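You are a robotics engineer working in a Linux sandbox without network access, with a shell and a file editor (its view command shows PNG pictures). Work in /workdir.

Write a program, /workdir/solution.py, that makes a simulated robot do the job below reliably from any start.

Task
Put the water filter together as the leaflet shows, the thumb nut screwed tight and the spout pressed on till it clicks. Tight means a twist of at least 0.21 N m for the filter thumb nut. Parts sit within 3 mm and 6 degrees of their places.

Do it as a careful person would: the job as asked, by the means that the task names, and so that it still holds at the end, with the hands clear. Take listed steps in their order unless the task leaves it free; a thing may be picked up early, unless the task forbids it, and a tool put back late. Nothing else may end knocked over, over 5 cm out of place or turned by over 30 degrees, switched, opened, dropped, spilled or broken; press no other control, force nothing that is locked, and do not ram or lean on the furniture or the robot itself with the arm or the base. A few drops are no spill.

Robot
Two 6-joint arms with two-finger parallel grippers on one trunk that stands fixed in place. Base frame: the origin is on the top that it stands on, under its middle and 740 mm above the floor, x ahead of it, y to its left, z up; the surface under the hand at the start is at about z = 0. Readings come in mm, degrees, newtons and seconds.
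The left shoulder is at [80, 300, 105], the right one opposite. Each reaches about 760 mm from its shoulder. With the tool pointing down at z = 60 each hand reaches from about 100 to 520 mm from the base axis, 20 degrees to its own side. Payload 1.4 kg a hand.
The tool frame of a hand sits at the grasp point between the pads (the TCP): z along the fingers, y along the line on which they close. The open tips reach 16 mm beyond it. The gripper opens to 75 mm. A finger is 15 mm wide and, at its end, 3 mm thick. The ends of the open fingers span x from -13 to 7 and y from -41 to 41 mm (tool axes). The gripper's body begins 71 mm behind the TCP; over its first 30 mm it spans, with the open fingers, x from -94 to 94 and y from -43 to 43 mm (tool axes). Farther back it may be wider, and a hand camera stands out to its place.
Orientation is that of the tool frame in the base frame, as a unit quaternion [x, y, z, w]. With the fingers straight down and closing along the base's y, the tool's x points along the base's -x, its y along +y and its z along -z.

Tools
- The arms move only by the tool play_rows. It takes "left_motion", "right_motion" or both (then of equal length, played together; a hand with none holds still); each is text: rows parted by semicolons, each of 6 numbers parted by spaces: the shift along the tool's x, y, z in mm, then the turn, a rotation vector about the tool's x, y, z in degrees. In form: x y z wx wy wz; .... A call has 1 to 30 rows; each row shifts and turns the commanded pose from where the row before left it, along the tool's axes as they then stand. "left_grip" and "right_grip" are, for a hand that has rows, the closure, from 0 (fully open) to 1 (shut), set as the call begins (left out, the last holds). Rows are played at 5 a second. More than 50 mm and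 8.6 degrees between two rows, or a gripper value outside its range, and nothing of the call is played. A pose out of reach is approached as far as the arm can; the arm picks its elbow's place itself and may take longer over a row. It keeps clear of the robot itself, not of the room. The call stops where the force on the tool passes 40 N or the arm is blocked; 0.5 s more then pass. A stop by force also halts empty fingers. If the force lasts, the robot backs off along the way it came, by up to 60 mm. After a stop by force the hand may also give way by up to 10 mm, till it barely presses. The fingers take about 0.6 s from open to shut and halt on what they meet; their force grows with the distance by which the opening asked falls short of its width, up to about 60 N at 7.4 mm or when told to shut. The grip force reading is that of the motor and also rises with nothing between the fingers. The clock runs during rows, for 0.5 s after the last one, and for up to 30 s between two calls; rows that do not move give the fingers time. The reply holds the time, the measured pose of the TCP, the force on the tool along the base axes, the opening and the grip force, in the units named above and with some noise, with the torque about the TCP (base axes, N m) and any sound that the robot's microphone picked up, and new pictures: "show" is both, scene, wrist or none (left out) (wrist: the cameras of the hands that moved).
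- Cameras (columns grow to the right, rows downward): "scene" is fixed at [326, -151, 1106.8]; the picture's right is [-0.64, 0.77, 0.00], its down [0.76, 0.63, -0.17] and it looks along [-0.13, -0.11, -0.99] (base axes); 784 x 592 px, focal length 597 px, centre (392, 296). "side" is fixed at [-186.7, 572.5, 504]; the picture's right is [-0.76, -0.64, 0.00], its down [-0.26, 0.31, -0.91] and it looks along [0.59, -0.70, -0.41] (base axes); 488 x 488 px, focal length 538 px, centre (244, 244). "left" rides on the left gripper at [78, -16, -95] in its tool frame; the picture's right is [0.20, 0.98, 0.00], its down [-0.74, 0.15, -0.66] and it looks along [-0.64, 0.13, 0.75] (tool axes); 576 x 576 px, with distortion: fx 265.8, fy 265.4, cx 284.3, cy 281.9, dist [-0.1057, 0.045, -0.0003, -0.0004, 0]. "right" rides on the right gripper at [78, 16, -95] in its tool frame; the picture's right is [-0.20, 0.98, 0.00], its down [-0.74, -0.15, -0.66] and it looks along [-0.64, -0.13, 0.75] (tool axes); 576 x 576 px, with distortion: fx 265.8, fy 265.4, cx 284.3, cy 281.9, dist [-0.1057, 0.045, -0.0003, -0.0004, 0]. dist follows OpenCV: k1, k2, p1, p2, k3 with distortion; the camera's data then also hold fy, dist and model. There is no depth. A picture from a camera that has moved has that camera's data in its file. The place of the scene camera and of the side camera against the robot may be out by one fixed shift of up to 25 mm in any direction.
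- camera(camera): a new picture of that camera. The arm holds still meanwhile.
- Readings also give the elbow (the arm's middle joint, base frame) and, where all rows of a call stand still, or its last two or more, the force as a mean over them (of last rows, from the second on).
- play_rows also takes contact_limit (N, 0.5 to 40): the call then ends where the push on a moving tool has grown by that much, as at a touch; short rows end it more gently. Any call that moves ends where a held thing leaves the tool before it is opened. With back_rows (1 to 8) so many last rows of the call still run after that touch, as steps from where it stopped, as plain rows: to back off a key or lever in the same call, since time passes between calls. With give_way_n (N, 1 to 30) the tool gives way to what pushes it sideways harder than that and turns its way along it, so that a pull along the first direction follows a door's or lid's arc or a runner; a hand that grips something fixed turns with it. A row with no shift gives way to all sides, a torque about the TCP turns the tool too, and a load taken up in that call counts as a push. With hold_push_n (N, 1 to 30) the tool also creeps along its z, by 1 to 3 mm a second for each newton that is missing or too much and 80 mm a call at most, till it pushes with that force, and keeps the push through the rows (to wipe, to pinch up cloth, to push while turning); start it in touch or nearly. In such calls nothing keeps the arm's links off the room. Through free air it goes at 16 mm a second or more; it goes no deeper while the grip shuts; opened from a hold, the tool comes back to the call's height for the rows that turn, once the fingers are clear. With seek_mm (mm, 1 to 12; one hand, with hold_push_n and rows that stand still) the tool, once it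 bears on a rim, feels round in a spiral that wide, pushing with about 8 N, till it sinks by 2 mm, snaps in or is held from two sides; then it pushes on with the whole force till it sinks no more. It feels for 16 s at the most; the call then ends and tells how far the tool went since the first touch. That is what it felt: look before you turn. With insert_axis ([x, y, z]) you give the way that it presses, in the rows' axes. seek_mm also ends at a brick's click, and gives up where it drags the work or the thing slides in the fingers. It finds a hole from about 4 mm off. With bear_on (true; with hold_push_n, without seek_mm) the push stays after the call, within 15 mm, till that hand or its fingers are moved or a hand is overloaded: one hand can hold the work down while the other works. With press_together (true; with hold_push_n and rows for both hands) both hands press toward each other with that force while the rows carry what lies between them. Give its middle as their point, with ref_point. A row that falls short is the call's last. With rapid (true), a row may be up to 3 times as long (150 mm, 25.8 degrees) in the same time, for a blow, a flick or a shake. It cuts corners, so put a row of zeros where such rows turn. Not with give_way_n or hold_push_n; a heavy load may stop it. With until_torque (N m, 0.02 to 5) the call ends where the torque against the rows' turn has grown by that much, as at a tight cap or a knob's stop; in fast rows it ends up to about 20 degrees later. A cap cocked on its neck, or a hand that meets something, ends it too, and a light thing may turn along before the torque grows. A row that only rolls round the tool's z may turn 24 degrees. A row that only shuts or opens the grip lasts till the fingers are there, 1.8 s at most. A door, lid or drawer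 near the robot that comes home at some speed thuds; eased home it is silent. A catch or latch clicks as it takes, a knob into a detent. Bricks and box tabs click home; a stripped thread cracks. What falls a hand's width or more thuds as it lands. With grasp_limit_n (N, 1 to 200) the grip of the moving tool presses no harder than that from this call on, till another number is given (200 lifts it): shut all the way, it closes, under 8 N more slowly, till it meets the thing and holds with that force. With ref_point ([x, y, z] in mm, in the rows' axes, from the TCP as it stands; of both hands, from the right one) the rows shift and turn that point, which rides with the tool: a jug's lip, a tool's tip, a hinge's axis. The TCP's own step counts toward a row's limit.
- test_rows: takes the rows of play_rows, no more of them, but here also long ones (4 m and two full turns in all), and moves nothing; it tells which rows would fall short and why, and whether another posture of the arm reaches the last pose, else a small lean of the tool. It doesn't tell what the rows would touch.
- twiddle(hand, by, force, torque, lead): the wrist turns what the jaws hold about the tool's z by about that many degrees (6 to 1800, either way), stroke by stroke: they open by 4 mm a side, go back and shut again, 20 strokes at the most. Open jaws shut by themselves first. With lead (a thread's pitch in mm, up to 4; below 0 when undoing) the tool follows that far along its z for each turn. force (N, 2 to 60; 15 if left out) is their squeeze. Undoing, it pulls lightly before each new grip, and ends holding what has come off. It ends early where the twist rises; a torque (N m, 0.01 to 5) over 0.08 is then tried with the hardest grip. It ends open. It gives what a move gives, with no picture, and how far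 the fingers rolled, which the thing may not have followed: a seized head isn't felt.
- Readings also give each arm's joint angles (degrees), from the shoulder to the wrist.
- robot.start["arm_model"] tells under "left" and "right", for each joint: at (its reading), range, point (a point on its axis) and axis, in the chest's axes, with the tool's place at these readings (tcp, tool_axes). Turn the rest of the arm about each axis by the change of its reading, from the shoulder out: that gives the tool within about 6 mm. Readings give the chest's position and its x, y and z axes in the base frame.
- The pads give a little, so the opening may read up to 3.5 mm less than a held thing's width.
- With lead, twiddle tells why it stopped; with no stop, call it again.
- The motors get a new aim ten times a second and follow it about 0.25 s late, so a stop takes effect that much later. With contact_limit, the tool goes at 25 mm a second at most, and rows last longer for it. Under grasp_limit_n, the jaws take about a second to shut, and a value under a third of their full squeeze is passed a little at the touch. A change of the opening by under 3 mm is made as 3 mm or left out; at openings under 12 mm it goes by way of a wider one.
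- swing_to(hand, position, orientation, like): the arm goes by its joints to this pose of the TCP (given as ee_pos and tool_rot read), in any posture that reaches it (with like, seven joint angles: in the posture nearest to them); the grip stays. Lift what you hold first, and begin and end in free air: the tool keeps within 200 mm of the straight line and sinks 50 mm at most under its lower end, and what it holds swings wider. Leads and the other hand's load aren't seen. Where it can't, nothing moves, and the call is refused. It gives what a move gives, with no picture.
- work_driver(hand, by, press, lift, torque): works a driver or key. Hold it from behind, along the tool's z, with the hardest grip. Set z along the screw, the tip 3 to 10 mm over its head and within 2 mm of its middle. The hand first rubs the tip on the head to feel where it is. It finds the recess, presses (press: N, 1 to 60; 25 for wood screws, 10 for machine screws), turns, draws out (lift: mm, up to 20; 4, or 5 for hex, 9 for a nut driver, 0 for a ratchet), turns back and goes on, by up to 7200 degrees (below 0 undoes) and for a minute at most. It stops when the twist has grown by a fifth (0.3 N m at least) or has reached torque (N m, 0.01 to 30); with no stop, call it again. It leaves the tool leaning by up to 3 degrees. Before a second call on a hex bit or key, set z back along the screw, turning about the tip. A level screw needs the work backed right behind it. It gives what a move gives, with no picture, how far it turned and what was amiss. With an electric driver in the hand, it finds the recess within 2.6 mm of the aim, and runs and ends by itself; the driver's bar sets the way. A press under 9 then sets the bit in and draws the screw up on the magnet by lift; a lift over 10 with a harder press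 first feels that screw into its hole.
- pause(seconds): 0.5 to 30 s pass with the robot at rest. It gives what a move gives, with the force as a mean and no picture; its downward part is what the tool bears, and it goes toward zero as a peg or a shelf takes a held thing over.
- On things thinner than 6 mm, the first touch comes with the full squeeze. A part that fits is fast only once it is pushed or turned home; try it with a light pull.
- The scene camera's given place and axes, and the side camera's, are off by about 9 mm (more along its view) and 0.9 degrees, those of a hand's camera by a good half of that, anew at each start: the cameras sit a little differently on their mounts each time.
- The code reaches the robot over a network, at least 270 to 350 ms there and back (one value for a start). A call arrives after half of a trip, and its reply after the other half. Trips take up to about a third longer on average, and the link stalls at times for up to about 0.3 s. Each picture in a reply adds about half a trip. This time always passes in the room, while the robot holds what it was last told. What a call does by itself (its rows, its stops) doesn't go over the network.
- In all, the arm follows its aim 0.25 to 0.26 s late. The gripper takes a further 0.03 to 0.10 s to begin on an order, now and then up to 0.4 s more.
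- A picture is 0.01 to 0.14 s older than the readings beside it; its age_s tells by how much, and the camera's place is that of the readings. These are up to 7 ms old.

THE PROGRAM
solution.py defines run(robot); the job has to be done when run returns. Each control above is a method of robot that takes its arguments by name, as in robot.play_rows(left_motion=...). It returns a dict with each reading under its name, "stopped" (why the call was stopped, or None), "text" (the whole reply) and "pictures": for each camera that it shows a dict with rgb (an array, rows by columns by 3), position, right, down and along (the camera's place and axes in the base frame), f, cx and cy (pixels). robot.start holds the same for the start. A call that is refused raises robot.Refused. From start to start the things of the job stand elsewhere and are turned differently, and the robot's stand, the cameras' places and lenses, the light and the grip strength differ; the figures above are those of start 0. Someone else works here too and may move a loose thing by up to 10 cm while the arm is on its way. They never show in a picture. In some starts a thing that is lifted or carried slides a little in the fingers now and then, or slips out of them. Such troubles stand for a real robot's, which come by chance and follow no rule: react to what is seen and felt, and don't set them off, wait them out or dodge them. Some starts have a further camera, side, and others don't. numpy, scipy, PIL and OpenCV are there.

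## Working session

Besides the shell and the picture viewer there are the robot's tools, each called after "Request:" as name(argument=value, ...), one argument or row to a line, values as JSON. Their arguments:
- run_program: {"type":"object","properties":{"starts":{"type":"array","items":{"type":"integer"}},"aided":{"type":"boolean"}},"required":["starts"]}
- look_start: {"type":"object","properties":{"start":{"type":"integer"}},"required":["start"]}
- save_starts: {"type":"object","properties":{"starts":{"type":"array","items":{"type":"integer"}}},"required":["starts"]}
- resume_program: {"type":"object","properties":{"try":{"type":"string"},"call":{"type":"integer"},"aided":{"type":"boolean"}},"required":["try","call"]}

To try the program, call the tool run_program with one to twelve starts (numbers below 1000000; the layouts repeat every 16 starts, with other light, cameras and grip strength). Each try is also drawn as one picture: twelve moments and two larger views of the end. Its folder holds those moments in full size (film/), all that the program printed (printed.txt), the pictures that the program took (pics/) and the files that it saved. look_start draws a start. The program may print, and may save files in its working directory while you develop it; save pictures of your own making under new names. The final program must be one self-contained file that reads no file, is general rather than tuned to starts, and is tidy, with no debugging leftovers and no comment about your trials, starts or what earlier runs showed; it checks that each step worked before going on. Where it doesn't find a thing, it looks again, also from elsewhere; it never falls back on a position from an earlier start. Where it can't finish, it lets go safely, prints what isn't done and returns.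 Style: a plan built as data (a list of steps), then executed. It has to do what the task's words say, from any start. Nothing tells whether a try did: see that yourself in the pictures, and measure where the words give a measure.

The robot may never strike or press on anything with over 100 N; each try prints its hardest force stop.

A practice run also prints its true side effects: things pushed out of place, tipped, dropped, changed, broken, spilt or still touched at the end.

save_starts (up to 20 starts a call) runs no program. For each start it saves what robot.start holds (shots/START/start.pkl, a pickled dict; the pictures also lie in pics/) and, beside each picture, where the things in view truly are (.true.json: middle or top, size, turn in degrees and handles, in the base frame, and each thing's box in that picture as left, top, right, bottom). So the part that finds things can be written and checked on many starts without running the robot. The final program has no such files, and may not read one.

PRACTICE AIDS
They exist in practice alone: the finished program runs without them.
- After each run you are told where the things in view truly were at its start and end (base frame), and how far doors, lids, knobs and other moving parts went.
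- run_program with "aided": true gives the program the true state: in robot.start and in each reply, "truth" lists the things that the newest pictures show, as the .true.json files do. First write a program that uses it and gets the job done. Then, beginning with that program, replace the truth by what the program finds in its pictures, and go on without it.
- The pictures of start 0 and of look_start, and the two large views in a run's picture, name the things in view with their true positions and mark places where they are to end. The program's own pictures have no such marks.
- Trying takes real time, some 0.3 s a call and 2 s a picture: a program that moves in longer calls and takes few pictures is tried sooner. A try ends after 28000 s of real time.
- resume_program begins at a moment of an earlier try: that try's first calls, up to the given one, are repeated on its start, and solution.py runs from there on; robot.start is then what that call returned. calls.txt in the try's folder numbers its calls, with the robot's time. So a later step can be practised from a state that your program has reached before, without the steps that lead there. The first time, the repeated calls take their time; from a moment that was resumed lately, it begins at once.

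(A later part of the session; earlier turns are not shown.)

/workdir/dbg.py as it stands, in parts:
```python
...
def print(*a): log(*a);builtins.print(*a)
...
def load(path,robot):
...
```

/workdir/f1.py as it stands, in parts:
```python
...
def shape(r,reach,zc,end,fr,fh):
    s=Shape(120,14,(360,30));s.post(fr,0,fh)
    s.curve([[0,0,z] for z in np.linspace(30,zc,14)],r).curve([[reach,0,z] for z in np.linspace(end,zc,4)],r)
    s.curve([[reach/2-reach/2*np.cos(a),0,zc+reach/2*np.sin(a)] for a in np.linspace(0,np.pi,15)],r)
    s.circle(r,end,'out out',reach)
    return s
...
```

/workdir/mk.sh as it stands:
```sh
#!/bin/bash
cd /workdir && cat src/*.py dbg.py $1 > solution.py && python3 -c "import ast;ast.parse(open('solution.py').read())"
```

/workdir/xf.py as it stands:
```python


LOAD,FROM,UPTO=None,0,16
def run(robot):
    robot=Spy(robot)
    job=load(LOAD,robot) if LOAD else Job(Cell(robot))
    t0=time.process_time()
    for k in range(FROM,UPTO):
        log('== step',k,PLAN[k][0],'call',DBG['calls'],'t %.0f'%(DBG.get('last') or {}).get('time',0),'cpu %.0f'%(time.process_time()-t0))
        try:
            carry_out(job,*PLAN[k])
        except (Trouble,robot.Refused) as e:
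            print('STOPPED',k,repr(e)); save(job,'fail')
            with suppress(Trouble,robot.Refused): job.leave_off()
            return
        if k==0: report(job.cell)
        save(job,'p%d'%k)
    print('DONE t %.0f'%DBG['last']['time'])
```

Request:
run_program(
  starts=[48,49,51,52,53,54,55,56,57,58,59,60],
)

```text
start 48: the program ran to its end; ended at 1085 s after 407 calls; force stops 1, the hardest at 40 N; side effects: none; picture: runs/038_start48/film.png
truly, at the start (base frame, mm): filter base middle [348.0, -243.0, 82.0], turned -57.0 degrees; seal ring middle [220.0, 124.0, 15.0], turned -89.0 degrees; strainer disc middle [260.0, -472.0, 17.0], turned -90.0 degrees; carbon cartridge middle [380.0, -540.0, 21.0], turned -90.0 degrees; strainer disc middle [260.0, -540.0, 17.0], turned -90.0 degrees; resin cartridge middle [380.0, -608.0, 21.0], turned -90.0 degrees; strainer disc middle [260.0, -608.0, 17.0], turned -90.0 degrees; mineral cartridge middle [380.0, -472.0, 21.0], turned -90.0 degrees; filter sleeve middle [380.0, 127.0, 64.0], turned -89.0 degrees; filter lid middle [296.0, 70.0, 14.0], turned -89.0 degrees; filter thumb nut middle [222.0, 14.0, 16.0], turned -89.0 degrees; filter spout middle [360.0, 12.0, 66.0], turned -179.0 degrees; cartridge tray middle [330.0, -540.0, 9.0], turned -90.0 degrees; small washing tub middle [315.0, -780.0, 45.0], turned -90.0 degrees; small yellow t-shirt middle [326.0, -788.0, 36.0], its own corners (two of the hem, then the upper outer ends) [[301.0, -836.0, 5.0], [309.0, -768.0, 5.0], [294.0, -704.0, 5.0], [367.0, -833.0, 5.0]], the middle of its top edge [344.0, -728.0, 40.0], 19% lying open; housing tray middle [296.0, 70.0, 10.0], turned -89.0 degrees
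truly, at the end (base frame, mm): filter base middle [348.0, -243.0, 82.0], turned -58.0 degrees; seal ring middle [336.0, -226.0, 24.0], turned -144.0 degrees; strainer disc middle [337.0, -226.0, 26.0], turned -28.0 degrees; carbon cartridge middle [337.0, -226.0, 44.0], turned -36.0 degrees; strainer disc middle [337.0, -226.0, 62.0], turned -23.0 degrees; resin cartridge middle [338.0, -226.0, 81.0], turned -28.0 degrees; strainer disc middle [337.0, -226.0, 99.0], turned -18.0 degrees; mineral cartridge middle [337.0, -226.0, 118.0], turned -48.0 degrees; filter sleeve middle [338.0, -227.0, 84.0], turned -132.0 degrees; filter lid middle [337.0, -227.0, 144.0], turned -137.0 degrees; filter thumb nut middle [337.0, -226.0, 162.0], turned 159.0 degrees; filter spout middle [384.0, -303.0, 86.0], turned -59.0 degrees; cartridge tray middle [331.0, -539.0, 9.0], turned -90.0 degrees; housing tray middle [296.0, 71.0, 10.0], turned -89.0 degrees; small washing tub middle [315.0, -780.0, 45.0], turned -90.0 degrees; small yellow t-shirt middle [326.0, -788.0, 36.0], its own corners (two of the hem, then the upper outer ends) [[301.0, -836.0, 5.0], [309.0, -768.0, 5.0], [294.0, -704.0, 5.0], [367.0, -833.0, 5.0]], the middle of its top edge [344.0, -728.0, 40.0], 19% lying open
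screw the thumb nut tight: the right arm was stopped (stopped in row 6 (right hand): the force on the tool passed its limit at 40 N (the readings are from after the stop); the commanded pose is now the measured one)
The thumb nut is tight: 0.34 N m.
The water filter is assembled.

start 49: the program ran to its end; ended at 1021 s after 377 calls; force stops 0; side effects: none; picture: runs/038_start49/film.png
truly, at the start (base frame, mm): filter base middle [333.0, -204.0, 82.0], turned 96.0 degrees; seal ring middle [234.0, 175.0, 15.0], turned -82.0 degrees; strainer disc middle [260.0, -422.0, 17.0], turned -90.0 degrees; carbon cartridge middle [380.0, -490.0, 21.0], turned -90.0 degrees; strainer disc middle [260.0, -490.0, 17.0], turned -90.0 degrees; resin cartridge middle [380.0, -558.0, 21.0], turned -90.0 degrees; strainer disc middle [260.0, -558.0, 17.0], turned -90.0 degrees; mineral cartridge middle [380.0, -422.0, 21.0], turned -90.0 degrees; filter sleeve middle [392.0, 197.0, 64.0], turned -82.0 degrees; filter lid middle [315.0, 131.0, 14.0], turned -82.0 degrees; filter thumb nut middle [249.0, 66.0, 16.0], turned -82.0 degrees; filter spout middle [385.0, 80.0, 66.0], turned -172.0 degrees; small washing tub middle [315.0, -730.0, 45.0], turned -90.0 degrees; small yellow t-shirt middle [326.0, -738.0, 36.0], its own corners (two of the hem, then the upper outer ends) [[301.0, -786.0, 5.0], [309.0, -718.0, 5.0], [294.0, -654.0, 5.0], [367.0, -783.0, 5.0]], the middle of its top edge [344.0, -678.0, 40.0], 19% lying open; housing tray middle [315.0, 131.0, 10.0], turned -82.0 degrees; cartridge tray middle [330.0, -490.0, 9.0], turned -90.0 degrees
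truly, at the end (base frame, mm): filter base middle [333.0, -204.0, 82.0], turned 95.0 degrees; seal ring middle [335.0, -223.0, 24.0], turned -134.0 degrees; strainer disc middle [335.0, -224.0, 26.0], turned -42.0 degrees; carbon cartridge middle [335.0, -224.0, 44.0], turned -44.0 degrees; strainer disc middle [335.0, -224.0, 62.0], turned -31.0 degrees; resin cartridge middle [335.0, -224.0, 81.0], turned -33.0 degrees; strainer disc middle [335.0, -224.0, 99.0], turned -12.0 degrees; mineral cartridge middle [335.0, -224.0, 118.0], turned -51.0 degrees; filter sleeve middle [336.0, -224.0, 84.0], turned -127.0 degrees; filter lid middle [336.0, -224.0, 144.0], turned -120.0 degrees; filter thumb nut middle [335.0, -224.0, 162.0], turned 175.0 degrees; filter spout middle [327.0, -135.0, 86.0], turned 95.0 degrees; cartridge tray middle [330.0, -490.0, 9.0], turned -90.0 degrees; housing tray middle [315.0, 131.0, 10.0], turned -82.0 degrees; orange flannel middle [30.0, 702.0, 234.0], its own corners [[26.0, 839.0, 144.0], [20.0, 575.0, 144.0], [31.0, 575.0, 149.0], [39.0, 832.0, 149.0]], 8% lying open; small washing tub middle [315.0, -730.0, 45.0], turned -90.0 degrees
The thumb nut is tight: 0.35 N m.
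The water filter is assembled.

start 51: the program ran to its end; ended at 1077 s after 406 calls; force stops 0; side effects: none; picture: runs/038_start51/film.png
truly, at the start (base frame, mm): filter base middle [326.0, 80.0, 82.0], turned 178.0 degrees; seal ring middle [206.0, 420.0, 15.0], turned -76.0 degrees; strainer disc middle [260.0, -172.0, 17.0], turned -90.0 degrees; carbon cartridge middle [380.0, -240.0, 21.0], turned -90.0 degrees; strainer disc middle [260.0, -240.0, 17.0], turned -90.0 degrees; resin cartridge middle [380.0, -308.0, 21.0], turned -90.0 degrees; strainer disc middle [260.0, -308.0, 17.0], turned -90.0 degrees; mineral cartridge middle [380.0, -172.0, 21.0], turned -90.0 degrees; filter sleeve middle [361.0, 457.0, 64.0], turned -76.0 degrees; filter lid middle [291.0, 384.0, 14.0], turned -76.0 degrees; filter thumb nut middle [231.0, 313.0, 16.0], turned -76.0 degrees; filter spout middle [366.0, 340.0, 66.0], turned -166.0 degrees; cartridge tray middle [330.0, -240.0, 9.0], turned -90.0 degrees; housing tray middle [291.0, 384.0, 10.0], turned -76.0 degrees; filter leaflet middle [569.0, 158.0, 133.0], turned -90.0 degrees; small yellow t-shirt middle [326.0, -488.0, 36.0], its own corners (two of the hem, then the upper outer ends) [[301.0, -536.0, 5.0], [309.0, -468.0, 5.0], [294.0, -404.0, 5.0], [367.0, -533.0, 5.0]], the middle of its top edge [344.0, -428.0, 40.0], 19% lying open
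truly, at the end (base frame, mm): filter base middle [326.0, 80.0, 82.0], turned 178.0 degrees; seal ring middle [347.0, 78.0, 24.0], turned -143.0 degrees; strainer disc middle [347.0, 79.0, 26.0], turned -61.0 degrees; carbon cartridge middle [346.0, 78.0, 44.0], turned -52.0 degrees; strainer disc middle [346.0, 78.0, 62.0], turned -53.0 degrees; resin cartridge middle [346.0, 79.0, 81.0], turned -30.0 degrees; strainer disc middle [347.0, 79.0, 99.0], turned -6.0 degrees; mineral cartridge middle [347.0, 79.0, 118.0], turned -76.0 degrees; filter sleeve middle [346.0, 79.0, 84.0], turned -144.0 degrees; filter lid middle [346.0, 79.0, 144.0], turned -98.0 degrees; filter thumb nut middle [346.0, 79.0, 162.0], turned 158.0 degrees; filter spout middle [257.0, 82.0, 86.0], turned 178.0 degrees; housing tray middle [292.0, 384.0, 10.0], turned -76.0 degrees; small yellow t-shirt middle [326.0, -488.0, 36.0], its own corners (two of the hem, then the upper outer ends) [[301.0, -536.0, 5.0], [309.0, -468.0, 5.0], [294.0, -404.0, 5.0], [367.0, -533.0, 5.0]], the middle of its top edge [344.0, -428.0, 40.0], 19% lying open; small washing tub middle [315.0, -480.0, 45.0], turned -90.0 degrees; cartridge tray middle [330.0, -240.0, 9.0], turned -90.0 degrees
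The thumb nut is tight: 0.33 N m.
The water filter is assembled.

start 52: the program ran to its end; ended at 1117 s after 414 calls; force stops 0; side effects: none; picture: runs/038_start52/film.png
truly, at the start (base frame, mm): filter base middle [285.0, -258.0, 82.0], turned -4.0 degrees; seal ring middle [138.0, 109.0, 15.0], turned -73.0 degrees; strainer disc middle [210.0, -472.0, 17.0], turned -90.0 degrees; carbon cartridge middle [330.0, -540.0, 21.0], turned -90.0 degrees; strainer disc middle [210.0, -540.0, 17.0], turned -90.0 degrees; resin cartridge middle [330.0, -608.0, 21.0], turned -90.0 degrees; strainer disc middle [210.0, -608.0, 17.0], turned -90.0 degrees; mineral cartridge middle [330.0, -472.0, 21.0], turned -90.0 degrees; filter sleeve middle [291.0, 156.0, 64.0], turned -73.0 degrees; filter lid middle [225.0, 79.0, 14.0], turned -73.0 degrees; filter thumb nut middle [170.0, 4.0, 16.0], turned -73.0 degrees; filter spout middle [303.0, 40.0, 66.0], turned -163.0 degrees; filter leaflet middle [535.0, -339.0, 133.0], turned -88.0 degrees; housing tray middle [225.0, 79.0, 10.0], turned -73.0 degrees; cartridge tray middle [280.0, -540.0, 9.0], turned -90.0 degrees
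truly, at the end (base frame, mm): filter base middle [285.0, -258.0, 82.0], turned -5.0 degrees; seal ring middle [265.0, -255.0, 24.0], turned -152.0 degrees; strainer disc middle [264.0, -256.0, 26.0], turned -34.0 degrees; carbon cartridge middle [264.0, -256.0, 44.0], turned -41.0 degrees; strainer disc middle [264.0, -256.0, 62.0], turned -21.0 degrees; resin cartridge middle [264.0, -256.0, 81.0], turned -25.0 degrees; strainer disc middle [264.0, -256.0, 99.0], turned -12.0 degrees; mineral cartridge middle [264.0, -256.0, 118.0], turned -45.0 degrees; filter sleeve middle [265.0, -256.0, 84.0], turned -126.0 degrees; filter lid middle [265.0, -255.0, 144.0], turned -132.0 degrees; filter thumb nut middle [265.0, -256.0, 162.0], turned 173.0 degrees; filter spout middle [354.0, -263.0, 86.0], turned -4.0 degrees; cartridge tray middle [281.0, -539.0, 9.0], turned -90.0 degrees; housing tray middle [225.0, 79.0, 10.0], turned -73.0 degrees; small washing tub middle [265.0, -780.0, 45.0], turned -90.0 degrees; small yellow t-shirt middle [276.0, -788.0, 36.0], its own corners (two of the hem, then the upper outer ends) [[251.0, -836.0, 5.0], [259.0, -768.0, 5.0], [244.0, -704.0, 5.0], [317.0, -833.0, 5.0]], the middle of its top edge [294.0, -728.0, 40.0], 19% lying open
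fit the carbon cartridge: the carbon cartridge does not show where it was
The thumb nut is tight: 0.32 N m.
press the spout on: the spout does not show where it was
The water filter is assembled.

start 53: the program ran to its end; ended at 1045 s after 395 calls; force stops 0; side effects: none; picture: runs/038_start53/film.png
truly, at the start (base frame, mm): filter base middle [300.0, -262.0, 82.0], turned -20.0 degrees; seal ring middle [192.0, 183.0, 15.0], turned -82.0 degrees; strainer disc middle [210.0, -422.0, 17.0], turned -90.0 degrees; carbon cartridge middle [330.0, -490.0, 21.0], turned -90.0 degrees; strainer disc middle [210.0, -490.0, 17.0], turned -90.0 degrees; resin cartridge middle [330.0, -558.0, 21.0], turned -90.0 degrees; strainer disc middle [210.0, -558.0, 17.0], turned -90.0 degrees; mineral cartridge middle [330.0, -422.0, 21.0], turned -90.0 degrees; filter sleeve middle [351.0, 204.0, 64.0], turned -82.0 degrees; filter lid middle [274.0, 139.0, 14.0], turned -82.0 degrees; filter thumb nut middle [207.0, 74.0, 16.0], turned -82.0 degrees; filter spout middle [344.0, 88.0, 66.0], turned -172.0 degrees; small washing tub middle [265.0, -730.0, 45.0], turned -90.0 degrees; small yellow t-shirt middle [276.0, -738.0, 36.0], its own corners (two of the hem, then the upper outer ends) [[251.0, -786.0, 5.0], [259.0, -718.0, 5.0], [244.0, -654.0, 5.0], [317.0, -783.0, 5.0]], the middle of its top edge [294.0, -678.0, 40.0], 19% lying open; cartridge tray middle [280.0, -490.0, 9.0], turned -90.0 degrees; housing tray middle [274.0, 139.0, 10.0], turned -82.0 degrees
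truly, at the end (base frame, mm): filter base middle [300.0, -262.0, 82.0], turned -20.0 degrees; seal ring middle [281.0, -255.0, 24.0], turned -145.0 degrees; strainer disc middle [281.0, -255.0, 26.0], turned -20.0 degrees; carbon cartridge middle [280.0, -255.0, 44.0], turned -43.0 degrees; strainer disc middle [280.0, -255.0, 62.0], turned -28.0 degrees; resin cartridge middle [281.0, -255.0, 81.0], turned -35.0 degrees; strainer disc middle [281.0, -255.0, 99.0], turned -18.0 degrees; mineral cartridge middle [280.0, -255.0, 118.0], turned -54.0 degrees; filter sleeve middle [282.0, -255.0, 84.0], turned -137.0 degrees; filter lid middle [281.0, -255.0, 144.0], turned -131.0 degrees; filter thumb nut middle [281.0, -255.0, 162.0], turned 163.0 degrees; filter spout middle [365.0, -286.0, 86.0], turned -20.0 degrees; cartridge tray middle [280.0, -490.0, 9.0], turned -90.0 degrees; housing tray middle [274.0, 139.0, 10.0], turned -82.0 degrees; small washing tub middle [265.0, -730.0, 45.0], turned -90.0 degrees; small yellow t-shirt middle [276.0, -738.0, 36.0], its own corners (two of the hem, then the upper outer ends) [[251.0, -786.0, 5.0], [259.0, -718.0, 5.0], [244.0, -654.0, 5.0], [317.0, -783.0, 5.0]], the middle of its top edge [294.0, -678.0, 40.0], 19% lying open
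The thumb nut is tight: 0.32 N m.
The water filter is assembled.

start 54: the program ran to its end; ended at 956 s after 369 calls; force stops 0; side effects: none; picture: runs/038_start54/film.png
truly, at the start (base frame, mm): filter base middle [347.0, -240.0, 82.0], turned -119.0 degrees; seal ring middle [197.0, 116.0, 15.0], turned -74.0 degrees; strainer disc middle [260.0, -472.0, 17.0], turned -90.0 degrees; carbon cartridge middle [380.0, -540.0, 21.0], turned -90.0 degrees; strainer disc middle [260.0, -540.0, 17.0], turned -90.0 degrees; resin cartridge middle [380.0, -608.0, 21.0], turned -90.0 degrees; strainer disc middle [260.0, -608.0, 17.0], turned -90.0 degrees; mineral cartridge middle [380.0, -472.0, 21.0], turned -90.0 degrees; filter sleeve middle [351.0, 161.0, 64.0], turned -74.0 degrees; filter lid middle [285.0, 84.0, 14.0], turned -74.0 degrees; filter thumb nut middle [228.0, 10.0, 16.0], turned -74.0 degrees; filter spout middle [362.0, 44.0, 66.0], turned -164.0 degrees; cartridge tray middle [330.0, -540.0, 9.0], turned -90.0 degrees; housing tray middle [285.0, 84.0, 10.0], turned -74.0 degrees; small washing tub middle [315.0, -780.0, 45.0], turned -90.0 degrees; small yellow t-shirt middle [326.0, -788.0, 36.0], its own corners (two of the hem, then the upper outer ends) [[301.0, -836.0, 5.0], [309.0, -768.0, 5.0], [294.0, -704.0, 5.0], [367.0, -833.0, 5.0]], the middle of its top edge [344.0, -728.0, 40.0], 19% lying open
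truly, at the end (base frame, mm): filter base middle [347.0, -240.0, 82.0], turned -120.0 degrees; seal ring middle [357.0, -223.0, 24.0], turned -123.0 degrees; strainer disc middle [356.0, -222.0, 26.0], turned -32.0 degrees; carbon cartridge middle [357.0, -222.0, 44.0], turned -40.0 degrees; strainer disc middle [356.0, -222.0, 62.0], turned -23.0 degrees; resin cartridge middle [357.0, -222.0, 81.0], turned -22.0 degrees; strainer disc middle [356.0, -222.0, 99.0], turned -16.0 degrees; mineral cartridge middle [357.0, -222.0, 118.0], turned -49.0 degrees; filter sleeve middle [357.0, -222.0, 84.0], turned -121.0 degrees; filter lid middle [357.0, -222.0, 144.0], turned -141.0 degrees; filter thumb nut middle [357.0, -222.0, 162.0], turned -176.0 degrees; filter spout middle [312.0, -300.0, 86.0], turned -121.0 degrees; cartridge tray middle [332.0, -539.0, 9.0], turned -90.0 degrees; housing tray middle [285.0, 84.0, 10.0], turned -74.0 degrees; small washing tub middle [315.0, -780.0, 45.0], turned -90.0 degrees; small yellow t-shirt middle [326.0, -788.0, 36.0], its own corners (two of the hem, then the upper outer ends) [[301.0, -836.0, 5.0], [309.0, -768.0, 5.0], [294.0, -704.0, 5.0], [367.0, -833.0, 5.0]], the middle of its top edge [344.0, -728.0, 40.0], 19% lying open
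The thumb nut is tight: 0.31 N m.
The water filter is assembled.

start 55: the program ran to its end; ended at 1005 s after 378 calls; force stops 0; side effects: none; picture: runs/038_start55/film.png
truly, at the start (base frame, mm): filter base middle [266.0, 103.0, 82.0], turned 78.0 degrees; seal ring middle [243.0, 445.0, 15.0], turned -96.0 degrees; strainer disc middle [260.0, -172.0, 17.0], turned -90.0 degrees; carbon cartridge middle [380.0, -240.0, 21.0], turned -90.0 degrees; strainer disc middle [260.0, -240.0, 17.0], turned -90.0 degrees; resin cartridge middle [380.0, -308.0, 21.0], turned -90.0 degrees; strainer disc middle [260.0, -308.0, 17.0], turned -90.0 degrees; mineral cartridge middle [380.0, -172.0, 21.0], turned -90.0 degrees; filter sleeve middle [402.0, 427.0, 64.0], turned -96.0 degrees; filter lid middle [311.0, 382.0, 14.0], turned -96.0 degrees; filter thumb nut middle [230.0, 335.0, 16.0], turned -96.0 degrees; filter spout middle [366.0, 315.0, 66.0], turned 174.0 degrees; cartridge tray middle [330.0, -240.0, 9.0], turned -90.0 degrees; housing tray middle [311.0, 382.0, 10.0], turned -96.0 degrees; small yellow t-shirt middle [326.0, -488.0, 36.0], its own corners (two of the hem, then the upper outer ends) [[301.0, -536.0, 5.0], [309.0, -468.0, 5.0], [294.0, -404.0, 5.0], [367.0, -533.0, 5.0]], the middle of its top edge [344.0, -428.0, 40.0], 19% lying open; small washing tub middle [315.0, -480.0, 45.0], turned -90.0 degrees
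truly, at the end (base frame, mm): filter base middle [266.0, 103.0, 82.0], turned 78.0 degrees; seal ring middle [262.0, 83.0, 24.0], turned -147.0 degrees; strainer disc middle [261.0, 83.0, 26.0], turned -71.0 degrees; carbon cartridge middle [261.0, 84.0, 44.0], turned -36.0 degrees; strainer disc middle [261.0, 84.0, 62.0], turned -67.0 degrees; resin cartridge middle [261.0, 83.0, 81.0], turned -20.0 degrees; strainer disc middle [261.0, 83.0, 99.0], turned 16.0 degrees; mineral cartridge middle [261.0, 83.0, 118.0], turned -49.0 degrees; filter sleeve middle [262.0, 83.0, 84.0], turned -169.0 degrees; filter lid middle [262.0, 83.0, 144.0], turned -164.0 degrees; filter thumb nut middle [261.0, 84.0, 162.0], turned 120.0 degrees; filter spout middle [281.0, 171.0, 86.0], turned 76.0 degrees; housing tray middle [312.0, 382.0, 10.0], turned -97.0 degrees; small yellow t-shirt middle [326.0, -488.0, 36.0], its own corners (two of the hem, then the upper outer ends) [[301.0, -536.0, 5.0], [309.0, -468.0, 5.0], [294.0, -404.0, 5.0], [367.0, -533.0, 5.0]], the middle of its top edge [344.0, -428.0, 40.0], 19% lying open; small washing tub middle [315.0, -480.0, 45.0], turned -90.0 degrees; cartridge tray middle [330.0, -240.0, 9.0], turned -90.0 degrees
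The thumb nut is tight: 0.28 N m.
The water filter is assembled.

start 56: the program ran to its end; ended at 980 s after 368 calls; force stops 0; side effects: none; picture: runs/038_start56/film.png
truly, at the start (base frame, mm): filter base middle [356.0, -237.0, 82.0], turned -90.0 degrees; seal ring middle [247.0, 138.0, 15.0], turned -95.0 degrees; strainer disc middle [260.0, -472.0, 17.0], turned -90.0 degrees; carbon cartridge middle [380.0, -540.0, 21.0], turned -90.0 degrees; strainer disc middle [260.0, -540.0, 17.0], turned -90.0 degrees; resin cartridge middle [380.0, -608.0, 21.0], turned -90.0 degrees; strainer disc middle [260.0, -608.0, 17.0], turned -90.0 degrees; mineral cartridge middle [380.0, -472.0, 21.0], turned -90.0 degrees; filter sleeve middle [406.0, 125.0, 64.0], turned -95.0 degrees; filter lid middle [317.0, 77.0, 14.0], turned -95.0 degrees; filter thumb nut middle [238.0, 28.0, 16.0], turned -95.0 degrees; filter spout middle [374.0, 12.0, 66.0], turned 175.0 degrees; cartridge tray middle [330.0, -540.0, 9.0], turned -90.0 degrees; small washing tub middle [315.0, -780.0, 45.0], turned -90.0 degrees; small yellow t-shirt middle [326.0, -788.0, 36.0], its own corners (two of the hem, then the upper outer ends) [[301.0, -836.0, 5.0], [309.0, -768.0, 5.0], [294.0, -704.0, 5.0], [367.0, -833.0, 5.0]], the middle of its top edge [344.0, -728.0, 40.0], 19% lying open; housing tray middle [317.0, 77.0, 10.0], turned -95.0 degrees
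truly, at the end (base frame, mm): filter base middle [355.0, -237.0, 82.0], turned -91.0 degrees; seal ring middle [356.0, -217.0, 24.0], turned -123.0 degrees; strainer disc middle [356.0, -217.0, 26.0], turned -33.0 degrees; carbon cartridge middle [355.0, -217.0, 44.0], turned -35.0 degrees; strainer disc middle [355.0, -217.0, 62.0], turned -27.0 degrees; resin cartridge middle [355.0, -217.0, 81.0], turned -32.0 degrees; strainer disc middle [355.0, -217.0, 99.0], turned -16.0 degrees; mineral cartridge middle [355.0, -217.0, 118.0], turned -41.0 degrees; filter sleeve middle [357.0, -217.0, 84.0], turned -135.0 degrees; filter lid middle [356.0, -217.0, 144.0], turned -146.0 degrees; filter thumb nut middle [356.0, -217.0, 162.0], turned 159.0 degrees; filter spout middle [355.0, -306.0, 86.0], turned -89.0 degrees; cartridge tray middle [332.0, -539.0, 9.0], turned -90.0 degrees; housing tray middle [317.0, 77.0, 10.0], turned -95.0 degrees; small washing tub middle [315.0, -780.0, 45.0], turned -90.0 degrees; small yellow t-shirt middle [326.0, -788.0, 36.0], its own corners (two of the hem, then the upper outer ends) [[301.0, -836.0, 5.0], [309.0, -768.0, 5.0], [294.0, -704.0, 5.0], [367.0, -833.0, 5.0]], the middle of its top edge [344.0, -728.0, 40.0], 19% lying open
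The thumb nut is tight: 0.32 N m.
The water filter is assembled.

start 57: the program ran to its end; ended at 1086 s after 405 calls; force stops 0; side effects: none; picture: runs/038_start57/film.png
truly, at the start (base frame, mm): filter base middle [305.0, -233.0, 82.0], turned 83.0 degrees; seal ring middle [158.0, 142.0, 15.0], turned -82.0 degrees; strainer disc middle [210.0, -422.0, 17.0], turned -90.0 degrees; carbon cartridge middle [330.0, -490.0, 21.0], turned -90.0 degrees; strainer disc middle [210.0, -490.0, 17.0], turned -90.0 degrees; resin cartridge middle [330.0, -558.0, 21.0], turned -90.0 degrees; strainer disc middle [210.0, -558.0, 17.0], turned -90.0 degrees; mineral cartridge middle [330.0, -422.0, 21.0], turned -90.0 degrees; filter sleeve middle [316.0, 166.0, 64.0], turned -82.0 degrees; filter lid middle [240.0, 99.0, 14.0], turned -82.0 degrees; filter thumb nut middle [174.0, 34.0, 16.0], turned -82.0 degrees; filter spout middle [311.0, 49.0, 66.0], turned -172.0 degrees; cartridge tray middle [280.0, -490.0, 9.0], turned -90.0 degrees; small washing tub middle [265.0, -730.0, 45.0], turned -90.0 degrees; small yellow t-shirt middle [276.0, -738.0, 36.0], its own corners (two of the hem, then the upper outer ends) [[251.0, -786.0, 5.0], [259.0, -718.0, 5.0], [244.0, -654.0, 5.0], [317.0, -783.0, 5.0]], the middle of its top edge [294.0, -678.0, 40.0], 19% lying open; housing tray middle [240.0, 99.0, 10.0], turned -82.0 degrees
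truly, at the end (base frame, mm): filter base middle [305.0, -233.0, 82.0], turned 83.0 degrees; seal ring middle [302.0, -252.0, 24.0], turned -144.0 degrees; strainer disc middle [302.0, -253.0, 62.0], turned -66.0 degrees; carbon cartridge middle [302.0, -253.0, 44.0], turned -40.0 degrees; strainer disc middle [302.0, -253.0, 26.0], turned -30.0 degrees; resin cartridge middle [302.0, -253.0, 81.0], turned -37.0 degrees; strainer disc middle [302.0, -253.0, 99.0], turned -17.0 degrees; mineral cartridge middle [302.0, -253.0, 118.0], turned -56.0 degrees; filter sleeve middle [303.0, -252.0, 84.0], turned -135.0 degrees; filter lid middle [302.0, -253.0, 144.0], turned -138.0 degrees; filter thumb nut middle [302.0, -253.0, 162.0], turned 156.0 degrees; filter spout middle [314.0, -164.0, 86.0], turned 83.0 degrees; cartridge tray middle [281.0, -489.0, 9.0], turned -90.0 degrees; small washing tub middle [265.0, -730.0, 45.0], turned -90.0 degrees; small yellow t-shirt middle [276.0, -738.0, 36.0], its own corners (two of the hem, then the upper outer ends) [[251.0, -786.0, 5.0], [259.0, -718.0, 5.0], [244.0, -654.0, 5.0], [317.0, -783.0, 5.0]], the middle of its top edge [294.0, -678.0, 40.0], 19% lying open; housing tray middle [240.0, 99.0, 10.0], turned -82.0 degrees
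fit the first strainer disc: the disc has turned in the fingers
The thumb nut is tight: 0.34 N m.
The water filter is assembled.

start 58: the program ran to its end; ended at 1043 s after 383 calls; force stops 0; side effects: none; picture: runs/038_start58/film.png
truly, at the start (base frame, mm): filter base middle [277.0, -211.0, 82.0], turned -43.0 degrees; seal ring middle [195.0, 160.0, 15.0], turned -93.0 degrees; strainer disc middle [210.0, -422.0, 17.0], turned -90.0 degrees; carbon cartridge middle [330.0, -490.0, 21.0], turned -90.0 degrees; strainer disc middle [210.0, -490.0, 17.0], turned -90.0 degrees; resin cartridge middle [330.0, -558.0, 21.0], turned -90.0 degrees; strainer disc middle [210.0, -558.0, 17.0], turned -90.0 degrees; mineral cartridge middle [330.0, -422.0, 21.0], turned -90.0 degrees; filter sleeve middle [355.0, 152.0, 64.0], turned -93.0 degrees; filter lid middle [267.0, 101.0, 14.0], turned -93.0 degrees; filter thumb nut middle [190.0, 50.0, 16.0], turned -93.0 degrees; filter spout middle [327.0, 38.0, 66.0], turned 177.0 degrees; cartridge tray middle [280.0, -490.0, 9.0], turned -90.0 degrees; housing tray middle [267.0, 101.0, 10.0], turned -93.0 degrees; small washing tub middle [265.0, -730.0, 45.0], turned -90.0 degrees; small yellow t-shirt middle [276.0, -738.0, 36.0], its own corners (two of the hem, then the upper outer ends) [[251.0, -786.0, 5.0], [259.0, -718.0, 5.0], [244.0, -654.0, 5.0], [317.0, -783.0, 5.0]], the middle of its top edge [294.0, -678.0, 40.0], 19% lying open
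truly, at the end (base frame, mm): filter base middle [277.0, -210.0, 82.0], turned -43.0 degrees; seal ring middle [263.0, -196.0, 24.0], turned -146.0 degrees; strainer disc middle [261.0, -197.0, 26.0], turned -2.0 degrees; carbon cartridge middle [262.0, -197.0, 44.0], turned -30.0 degrees; strainer disc middle [261.0, -197.0, 62.0], turned -13.0 degrees; resin cartridge middle [262.0, -197.0, 81.0], turned -21.0 degrees; strainer disc middle [261.0, -196.0, 99.0], turned -1.0 degrees; mineral cartridge middle [261.0, -197.0, 118.0], turned -24.0 degrees; filter sleeve middle [262.0, -197.0, 84.0], turned -126.0 degrees; filter lid middle [262.0, -197.0, 144.0], turned -132.0 degrees; filter thumb nut middle [262.0, -197.0, 162.0], turned 167.0 degrees; filter spout middle [327.0, -258.0, 86.0], turned -44.0 degrees; cartridge tray middle [281.0, -489.0, 9.0], turned -90.0 degrees; small washing tub middle [265.0, -730.0, 45.0], turned -90.0 degrees; small yellow t-shirt middle [276.0, -738.0, 36.0], its own corners (two of the hem, then the upper outer ends) [[251.0, -786.0, 5.0], [259.0, -718.0, 5.0], [244.0, -654.0, 5.0], [317.0, -783.0, 5.0]], the middle of its top edge [294.0, -678.0, 40.0], 19% lying open; housing tray middle [267.0, 101.0, 10.0], turned -93.0 degrees
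fit the mineral cartridge: the mineral cartridge does not show where it was
The thumb nut is tight: 0.31 N m.
The water filter is assembled.

start 59: the program ran to its end; ended at 1302 s after 462 calls; force stops 0; side effects: none; picture: runs/038_start59/film.png
truly, at the start (base frame, mm): filter base middle [382.0, -215.0, 82.0], turned 82.0 degrees; seal ring middle [217.0, 241.0, 15.0], turned -101.0 degrees; strainer disc middle [260.0, -372.0, 17.0], turned -90.0 degrees; carbon cartridge middle [380.0, -440.0, 21.0], turned -90.0 degrees; strainer disc middle [260.0, -440.0, 17.0], turned -90.0 degrees; resin cartridge middle [380.0, -508.0, 21.0], turned -90.0 degrees; strainer disc middle [260.0, -508.0, 17.0], turned -90.0 degrees; mineral cartridge middle [380.0, -372.0, 21.0], turned -90.0 degrees; filter sleeve middle [374.0, 211.0, 64.0], turned -101.0 degrees; filter lid middle [280.0, 173.0, 14.0], turned -101.0 degrees; filter thumb nut middle [196.0, 133.0, 16.0], turned -101.0 degrees; filter spout middle [330.0, 102.0, 66.0], turned 169.0 degrees; housing tray middle [280.0, 173.0, 10.0], turned -101.0 degrees; cartridge tray middle [330.0, -440.0, 9.0], turned -90.0 degrees; filter leaflet middle [597.0, -111.0, 133.0], turned -90.0 degrees; small washing tub middle [315.0, -680.0, 45.0], turned -90.0 degrees
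truly, at the end (base frame, mm): filter base middle [383.0, -215.0, 82.0], turned 80.0 degrees; seal ring middle [380.0, -234.0, 24.0], turned -174.0 degrees; strainer disc middle [379.0, -235.0, 25.0], turned -53.0 degrees; carbon cartridge middle [379.0, -235.0, 44.0], turned -59.0 degrees; strainer disc middle [379.0, -235.0, 62.0], turned -44.0 degrees; resin cartridge middle [379.0, -235.0, 81.0], turned -45.0 degrees; strainer disc middle [379.0, -235.0, 99.0], turned -37.0 degrees; mineral cartridge middle [379.0, -235.0, 118.0], turned -69.0 degrees; filter sleeve middle [470.0, -217.0, 58.0], turned -138.0 degrees; filter lid middle [379.0, -235.0, 141.0], turned 175.0 degrees; filter thumb nut middle [380.0, -235.0, 162.0], turned -170.0 degrees; filter spout middle [395.0, -146.0, 86.0], turned 81.0 degrees; cartridge tray middle [331.0, -439.0, 9.0], turned -90.0 degrees; housing tray middle [280.0, 175.0, 10.0], turned -101.0 degrees; small washing tub middle [315.0, -680.0, 45.0], turned -90.0 degrees; small yellow t-shirt middle [326.0, -688.0, 36.0], its own corners (two of the hem, then the upper outer ends) [[301.0, -736.0, 5.0], [309.0, -668.0, 5.0], [294.0, -604.0, 5.0], [367.0, -733.0, 5.0]], the middle of its top edge [344.0, -628.0, 40.0], 19% lying open
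fit the mineral cartridge: the mineral cartridge does not show where it was
fit the sleeve: the sleeve is no longer over its place
fit the lid: something keeps the fingers from the lid
The thumb nut is tight: 0.64 N m.
set the spout on its nipple: the fingers did not get the spout
The water filter is assembled.

start 60: the program ran to its end; ended at 1004 s after 375 calls; force stops 0; side effects: none; picture: runs/038_start60/film.png
truly, at the start (base frame, mm): filter base middle [321.0, -191.0, 82.0], turned 136.0 degrees; seal ring middle [191.0, 172.0, 15.0], turned -103.0 degrees; strainer disc middle [210.0, -422.0, 17.0], turned -90.0 degrees; carbon cartridge middle [330.0, -490.0, 21.0], turned -90.0 degrees; strainer disc middle [210.0, -490.0, 17.0], turned -90.0 degrees; resin cartridge middle [330.0, -558.0, 21.0], turned -90.0 degrees; strainer disc middle [210.0, -558.0, 17.0], turned -90.0 degrees; mineral cartridge middle [330.0, -422.0, 21.0], turned -90.0 degrees; filter sleeve middle [347.0, 135.0, 64.0], turned -103.0 degrees; filter lid middle [251.0, 101.0, 14.0], turned -103.0 degrees; filter thumb nut middle [166.0, 65.0, 16.0], turned -103.0 degrees; filter spout middle [298.0, 28.0, 66.0], turned 167.0 degrees; small washing tub middle [259.0, -734.0, 45.0], turned -89.0 degrees; small yellow t-shirt middle [271.0, -741.0, 35.0], its own corners (two of the hem, then the upper outer ends) [[246.0, -791.0, 5.0], [253.0, -721.0, 5.0], [238.0, -655.0, 5.0], [312.0, -786.0, 5.0]], the middle of its top edge [289.0, -680.0, 37.0], 20% lying open; cartridge tray middle [280.0, -490.0, 9.0], turned -90.0 degrees; housing tray middle [251.0, 101.0, 10.0], turned -103.0 degrees
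truly, at the end (base frame, mm): filter base middle [321.0, -191.0, 82.0], turned 135.0 degrees; seal ring middle [335.0, -204.0, 24.0], turned -157.0 degrees; strainer disc middle [335.0, -205.0, 26.0], turned -9.0 degrees; carbon cartridge middle [335.0, -205.0, 44.0], turned -32.0 degrees; strainer disc middle [335.0, -205.0, 62.0], turned -18.0 degrees; resin cartridge middle [335.0, -205.0, 81.0], turned -25.0 degrees; strainer disc middle [335.0, -205.0, 99.0], turned -9.0 degrees; mineral cartridge middle [335.0, -205.0, 118.0], turned -48.0 degrees; filter sleeve middle [336.0, -205.0, 84.0], turned -144.0 degrees; filter lid middle [335.0, -204.0, 144.0], turned -153.0 degrees; filter thumb nut middle [335.0, -205.0, 162.0], turned 136.0 degrees; filter spout middle [272.0, -142.0, 86.0], turned 135.0 degrees; cartridge tray middle [280.0, -490.0, 9.0], turned -90.0 degrees; small washing tub middle [259.0, -734.0, 45.0], turned -89.0 degrees; small yellow t-shirt middle [271.0, -741.0, 35.0], its own corners (two of the hem, then the upper outer ends) [[246.0, -791.0, 5.0], [253.0, -721.0, 5.0], [238.0, -655.0, 5.0], [312.0, -786.0, 5.0]], the middle of its top edge [289.0, -680.0, 37.0], 20% lying open; housing tray middle [251.0, 101.0, 10.0], turned -103.0 degrees
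The thumb nut is tight: 0.36 N m.
The water filter is assembled.
```

View /workdir/runs/038_start59/film.png

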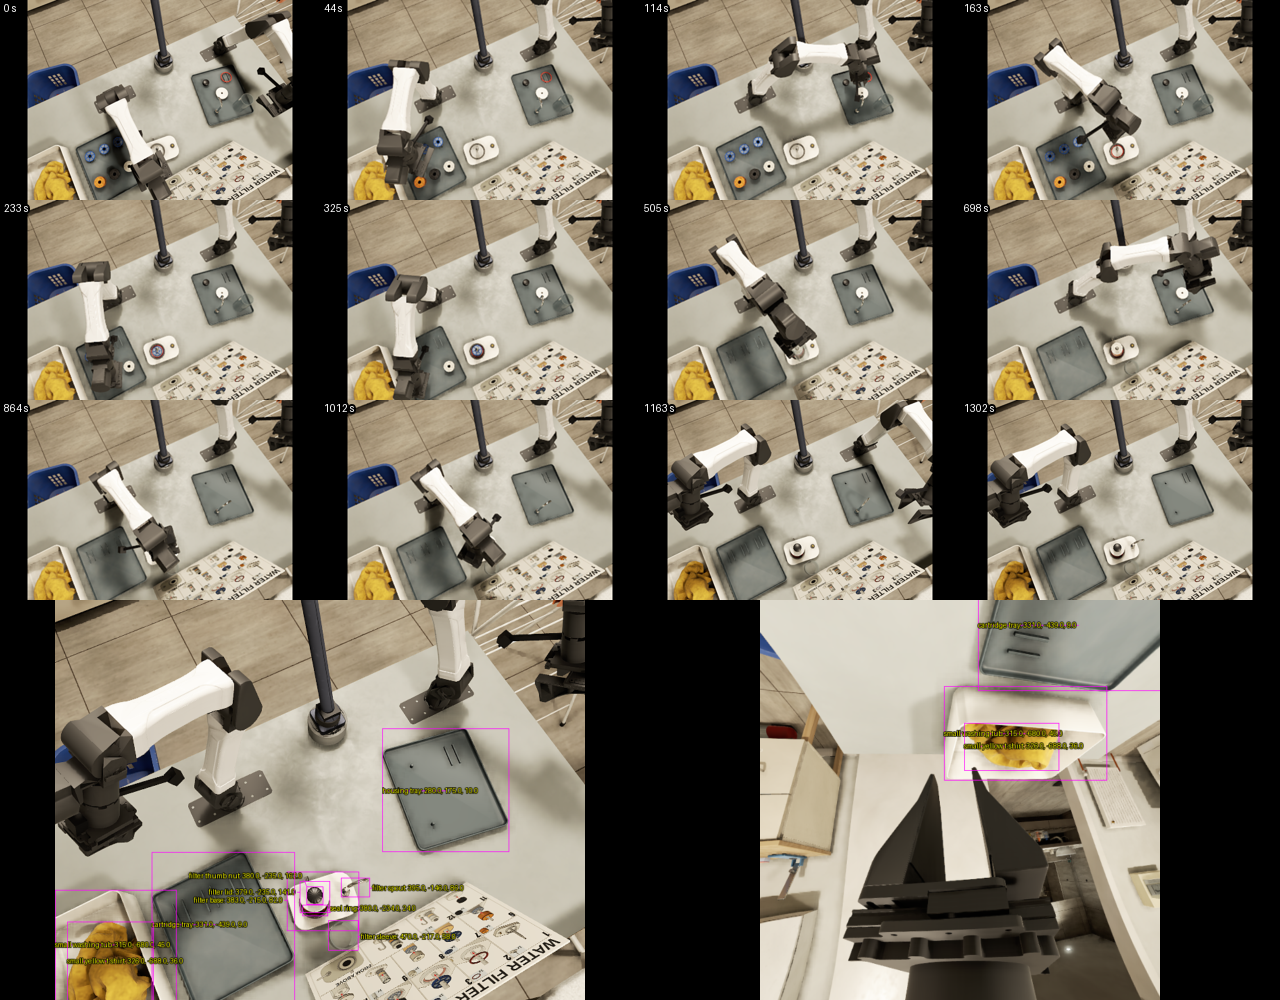

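```bash
cd /workdir && ls runs/038_start59 runs/038_start59/pics | head -20; ls runs/038_start59/pics | wc -l; cat mont.py; cat $(ls runs/038_start59/pics/*.json | sed -n 20p)
```

```text
runs/038_start59:
calls.txt
film
film.png
pics
printed.txt
solution.py

runs/038_start59/pics:
000_left.json
000_left.png
000_right.json
000_right.png
000_scene.json
000_scene.png
000_side.json
000_side.png
007_scene.json
007_scene.png
010_right.json
298
import sys
from PIL import Image
def mont(files, out, cols=3, scale=1.0, rot=0, crop=None):
    ims=[Image.open(f).convert('RGB') if isinstance(f,str) else Image.fromarray(f) for f in files]
    if crop: ims=[i.crop(crop) for i in ims]
    if rot: ims=[i.rotate(rot) for i in ims]
    ims=[i.resize((int(i.width*scale),int(i.height*scale)),Image.LANCZOS) for i in ims]
    w=max(i.width for i in ims);h=max(i.height for i in ims)
    rows=(len(ims)+cols-1)//cols
    im=Image.new('RGB',(w*cols,h*rows))
    for k,i in enumerate(ims): im.paste(i,((k%cols)*w,(k//cols)*h))
    im.save(out)
{"position": [178.5, -306.5, 149.4], "right": [0.6498, 0.7594, 0.0346], "down": [0.3901, -0.3722, 0.8422], "along": [0.6523, -0.5337, -0.5382], "f": 265.8, "cx": 284.3, "cy": 281.9, "fy": 265.4, "dist": [-0.1057, 0.045, -0.0003, -0.0004, 0], "model": "radial", "age_s": 0.032}
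```

```bash
cd /workdir && awk '$2>500 && $2<740' runs/038_start59/calls.txt | awk '{printf "%s:%s%s ",$1,$2,($4=="camera"?"C":"")}'; echo; python3 - <<'EOF'
import glob,json
for f in sorted(glob.glob('/workdir/runs/038_start59/pics/*.json')):
    n=int(f.split('/')[-1][:3])
    if 175<n<255: d=json.load(open(f));print(f.split('/')[-1][:5],[int(v) for v in d['position']],end='; ')
EOF
```

```text
188:500.9 189:503.2 190:505.5 191:506.6 192:509.4 193:510.5 194:513.1 195:515.2 196:517.3 197:519.8 198:521.8 199:522.9 200:525.8 201:526.9 202:530.3 203:532.6 204:533.7 205:537.3 206:539.6 207:540.7 208:544.4 209:546.5 210:547.6 211:550.8 212:553.1 213:554.1 214:557.0 215:561.5 216:564.6 217:565.7 218:570.5 219:573.6 220:574.7 221:579.6 222:582.9 223:584.0 224:588.5 225:591.5 226:592.6 227:597.1 228:600.4 229:601.5 230:605.8 231:609.0 232:610.1 233:614.5 234:617.7 235:618.8 236:623.5 237:625.6 238:628.5 239:629.6 240:636.8 241:638.7 242:639.8 243:646.8 244:652.9 245:654.7 246:655.8 247:663.0 248:666.8 249:667.9 250:671.2 251:672.3 252:675.0 253:683.1 254:688.0 255:692.9 256:694.8 257:698.3 258:699.6 259:703.3 260:704.3 261:707.2 262:708.3 263:711.0 264:713.1 265:715.2 266:718.2 267:720.3 268:721.4 269:728.5 270:729.6 271:732.7 272:733.8 273:736.8 274:738.9 
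176_r [268, -241, 232]; 181_r [266, -241, 265]; 184_r [273, -332, 149]; 186_r [271, -328, 112]; 187_r [271, -328, 112]; 192_r [219, -337, 149]; 195_r [219, -338, 113]; 199_r [217, -335, 133]; 201_r [261, -241, 263]; 203_r [264, -241, 256]; 206_r [264, -241, 238]; 211_r [266, -241, 269]; 213_r [273, 126, 193]; 215_r [273, 126, 167]; 222_r [268, 123, 164]; 224_r [252, -244, 300]; 226_r [256, -244, 287]; 230_r [251, -246, 299]; 232_r [254, -244, 287]; 238_r [248, -245, 277]; 240_r [251, -244, 272]; 244_r [252, -244, 278]; 247_r [251, -242, 278]; 250_r [248, -243, 257]; 253_r [247, -243, 249]; 
```

```bash
cd /workdir && cat > m2.py <<'EOF'
import glob,sys,cv2,numpy as np
def m2(run,lo,hi,box=(0,0,576,576),cols=6,size=260,pat='*_[rl]*.png',only=None):
    ims=[]
    for f in sorted(glob.glob('/workdir/runs/%s/pics/%s'%(run,pat))):
        n=int(f.split('/')[-1][:3])
        if lo<=n<=hi and (only is None or n in only):
            im=cv2.imread(f)[::-1,::-1][box[1]:box[3],box[0]:box[2]]
            im=cv2.resize(im,None,fx=size/im.shape[1],fy=size/im.shape[1],interpolation=cv2.INTER_AREA if size<im.shape[1] else cv2.INTER_CUBIC)
            cv2.putText(im,f.split('/')[-1][:5],(3,14),0,.5,(0,0,255),1);ims.append(im)
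    while len(ims)%cols: ims.append(ims[0]*0)
    cv2.imwrite('/workdir/v/a.png',np.vstack([np.hstack(ims[i:i+cols]) for i in range(0,len(ims),cols)]))
EOF
python3 -c "
from m2 import *
m2('038_start59',213,290,box=(88,176,488,576),cols=7,size=220)"
```

```text
(no output)
```

View /workdir/v/a.png

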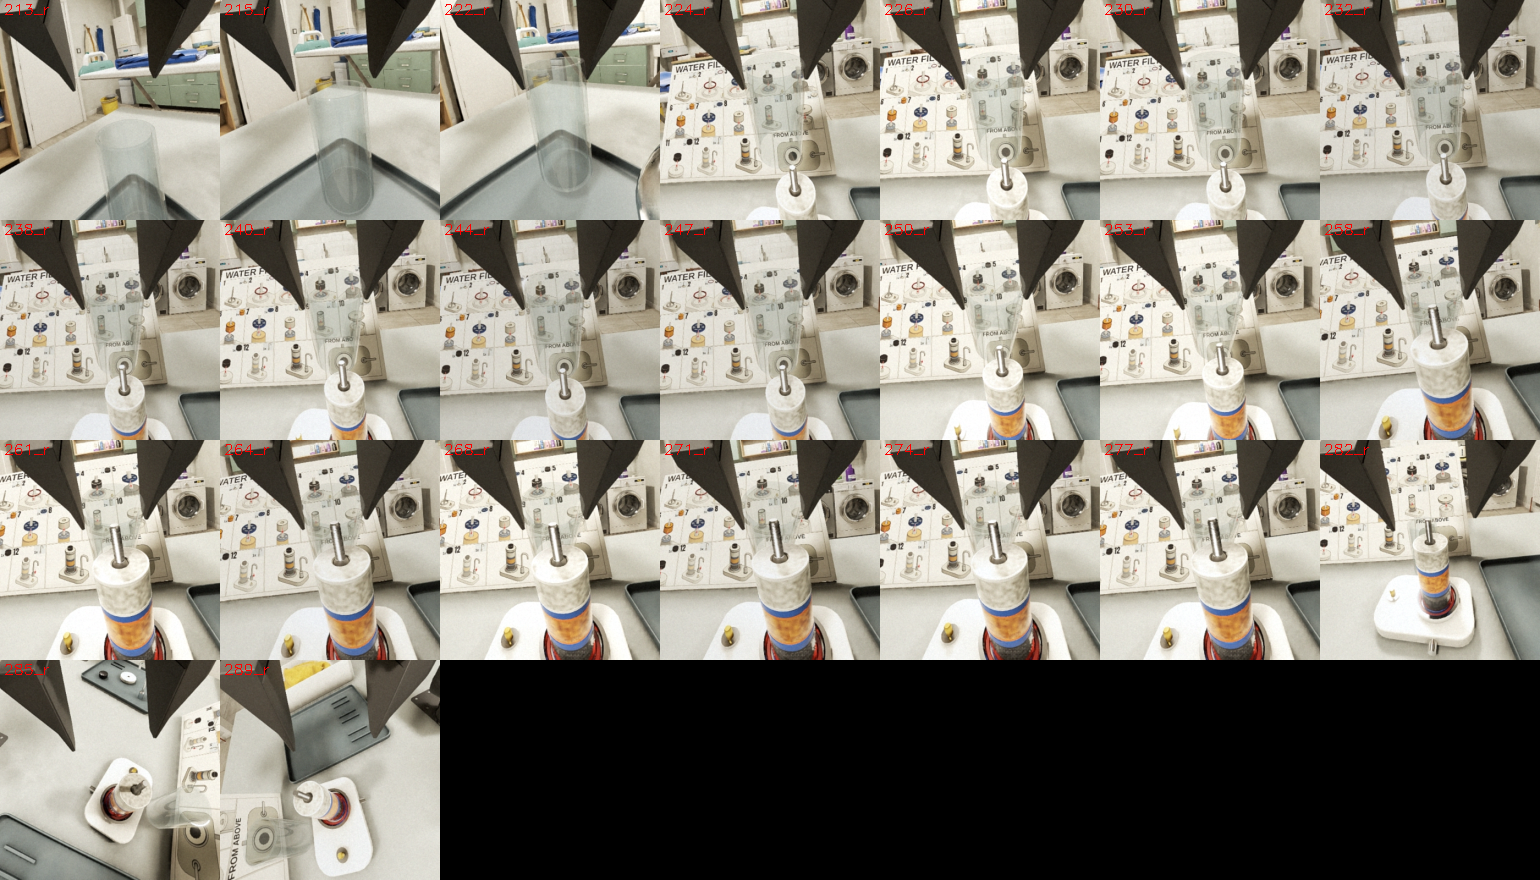

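```bash
cd /workdir && python3 -c "
from m2 import *
m2('038_start59',213,290,box=(218,246,398,546),cols=6,size=260,only=(222,224,226,232,240,253))"; python3 - <<'EOF'
import glob,json,numpy as np
for f in sorted(glob.glob('/workdir/runs/038_start59/pics/*.json')):
    n=int(f.split('/')[-1][:3])
    if 212<n<283: d=json.load(open(f));print(n,'%.0f'%np.degrees(np.arcsin(d['along'][2])),end='; ')
EOF
./mk.sh xf.py
```

```text
213 -0; 215 -7; 222 -8; 224 -10; 226 -10; 230 -10; 232 -11; 238 -10; 240 -11; 244 -10; 247 -11; 250 -11; 253 -10; 258 -7; 261 -8; 264 -7; 268 -8; 271 -7; 274 -9; 277 -7; 282 -19; 
```

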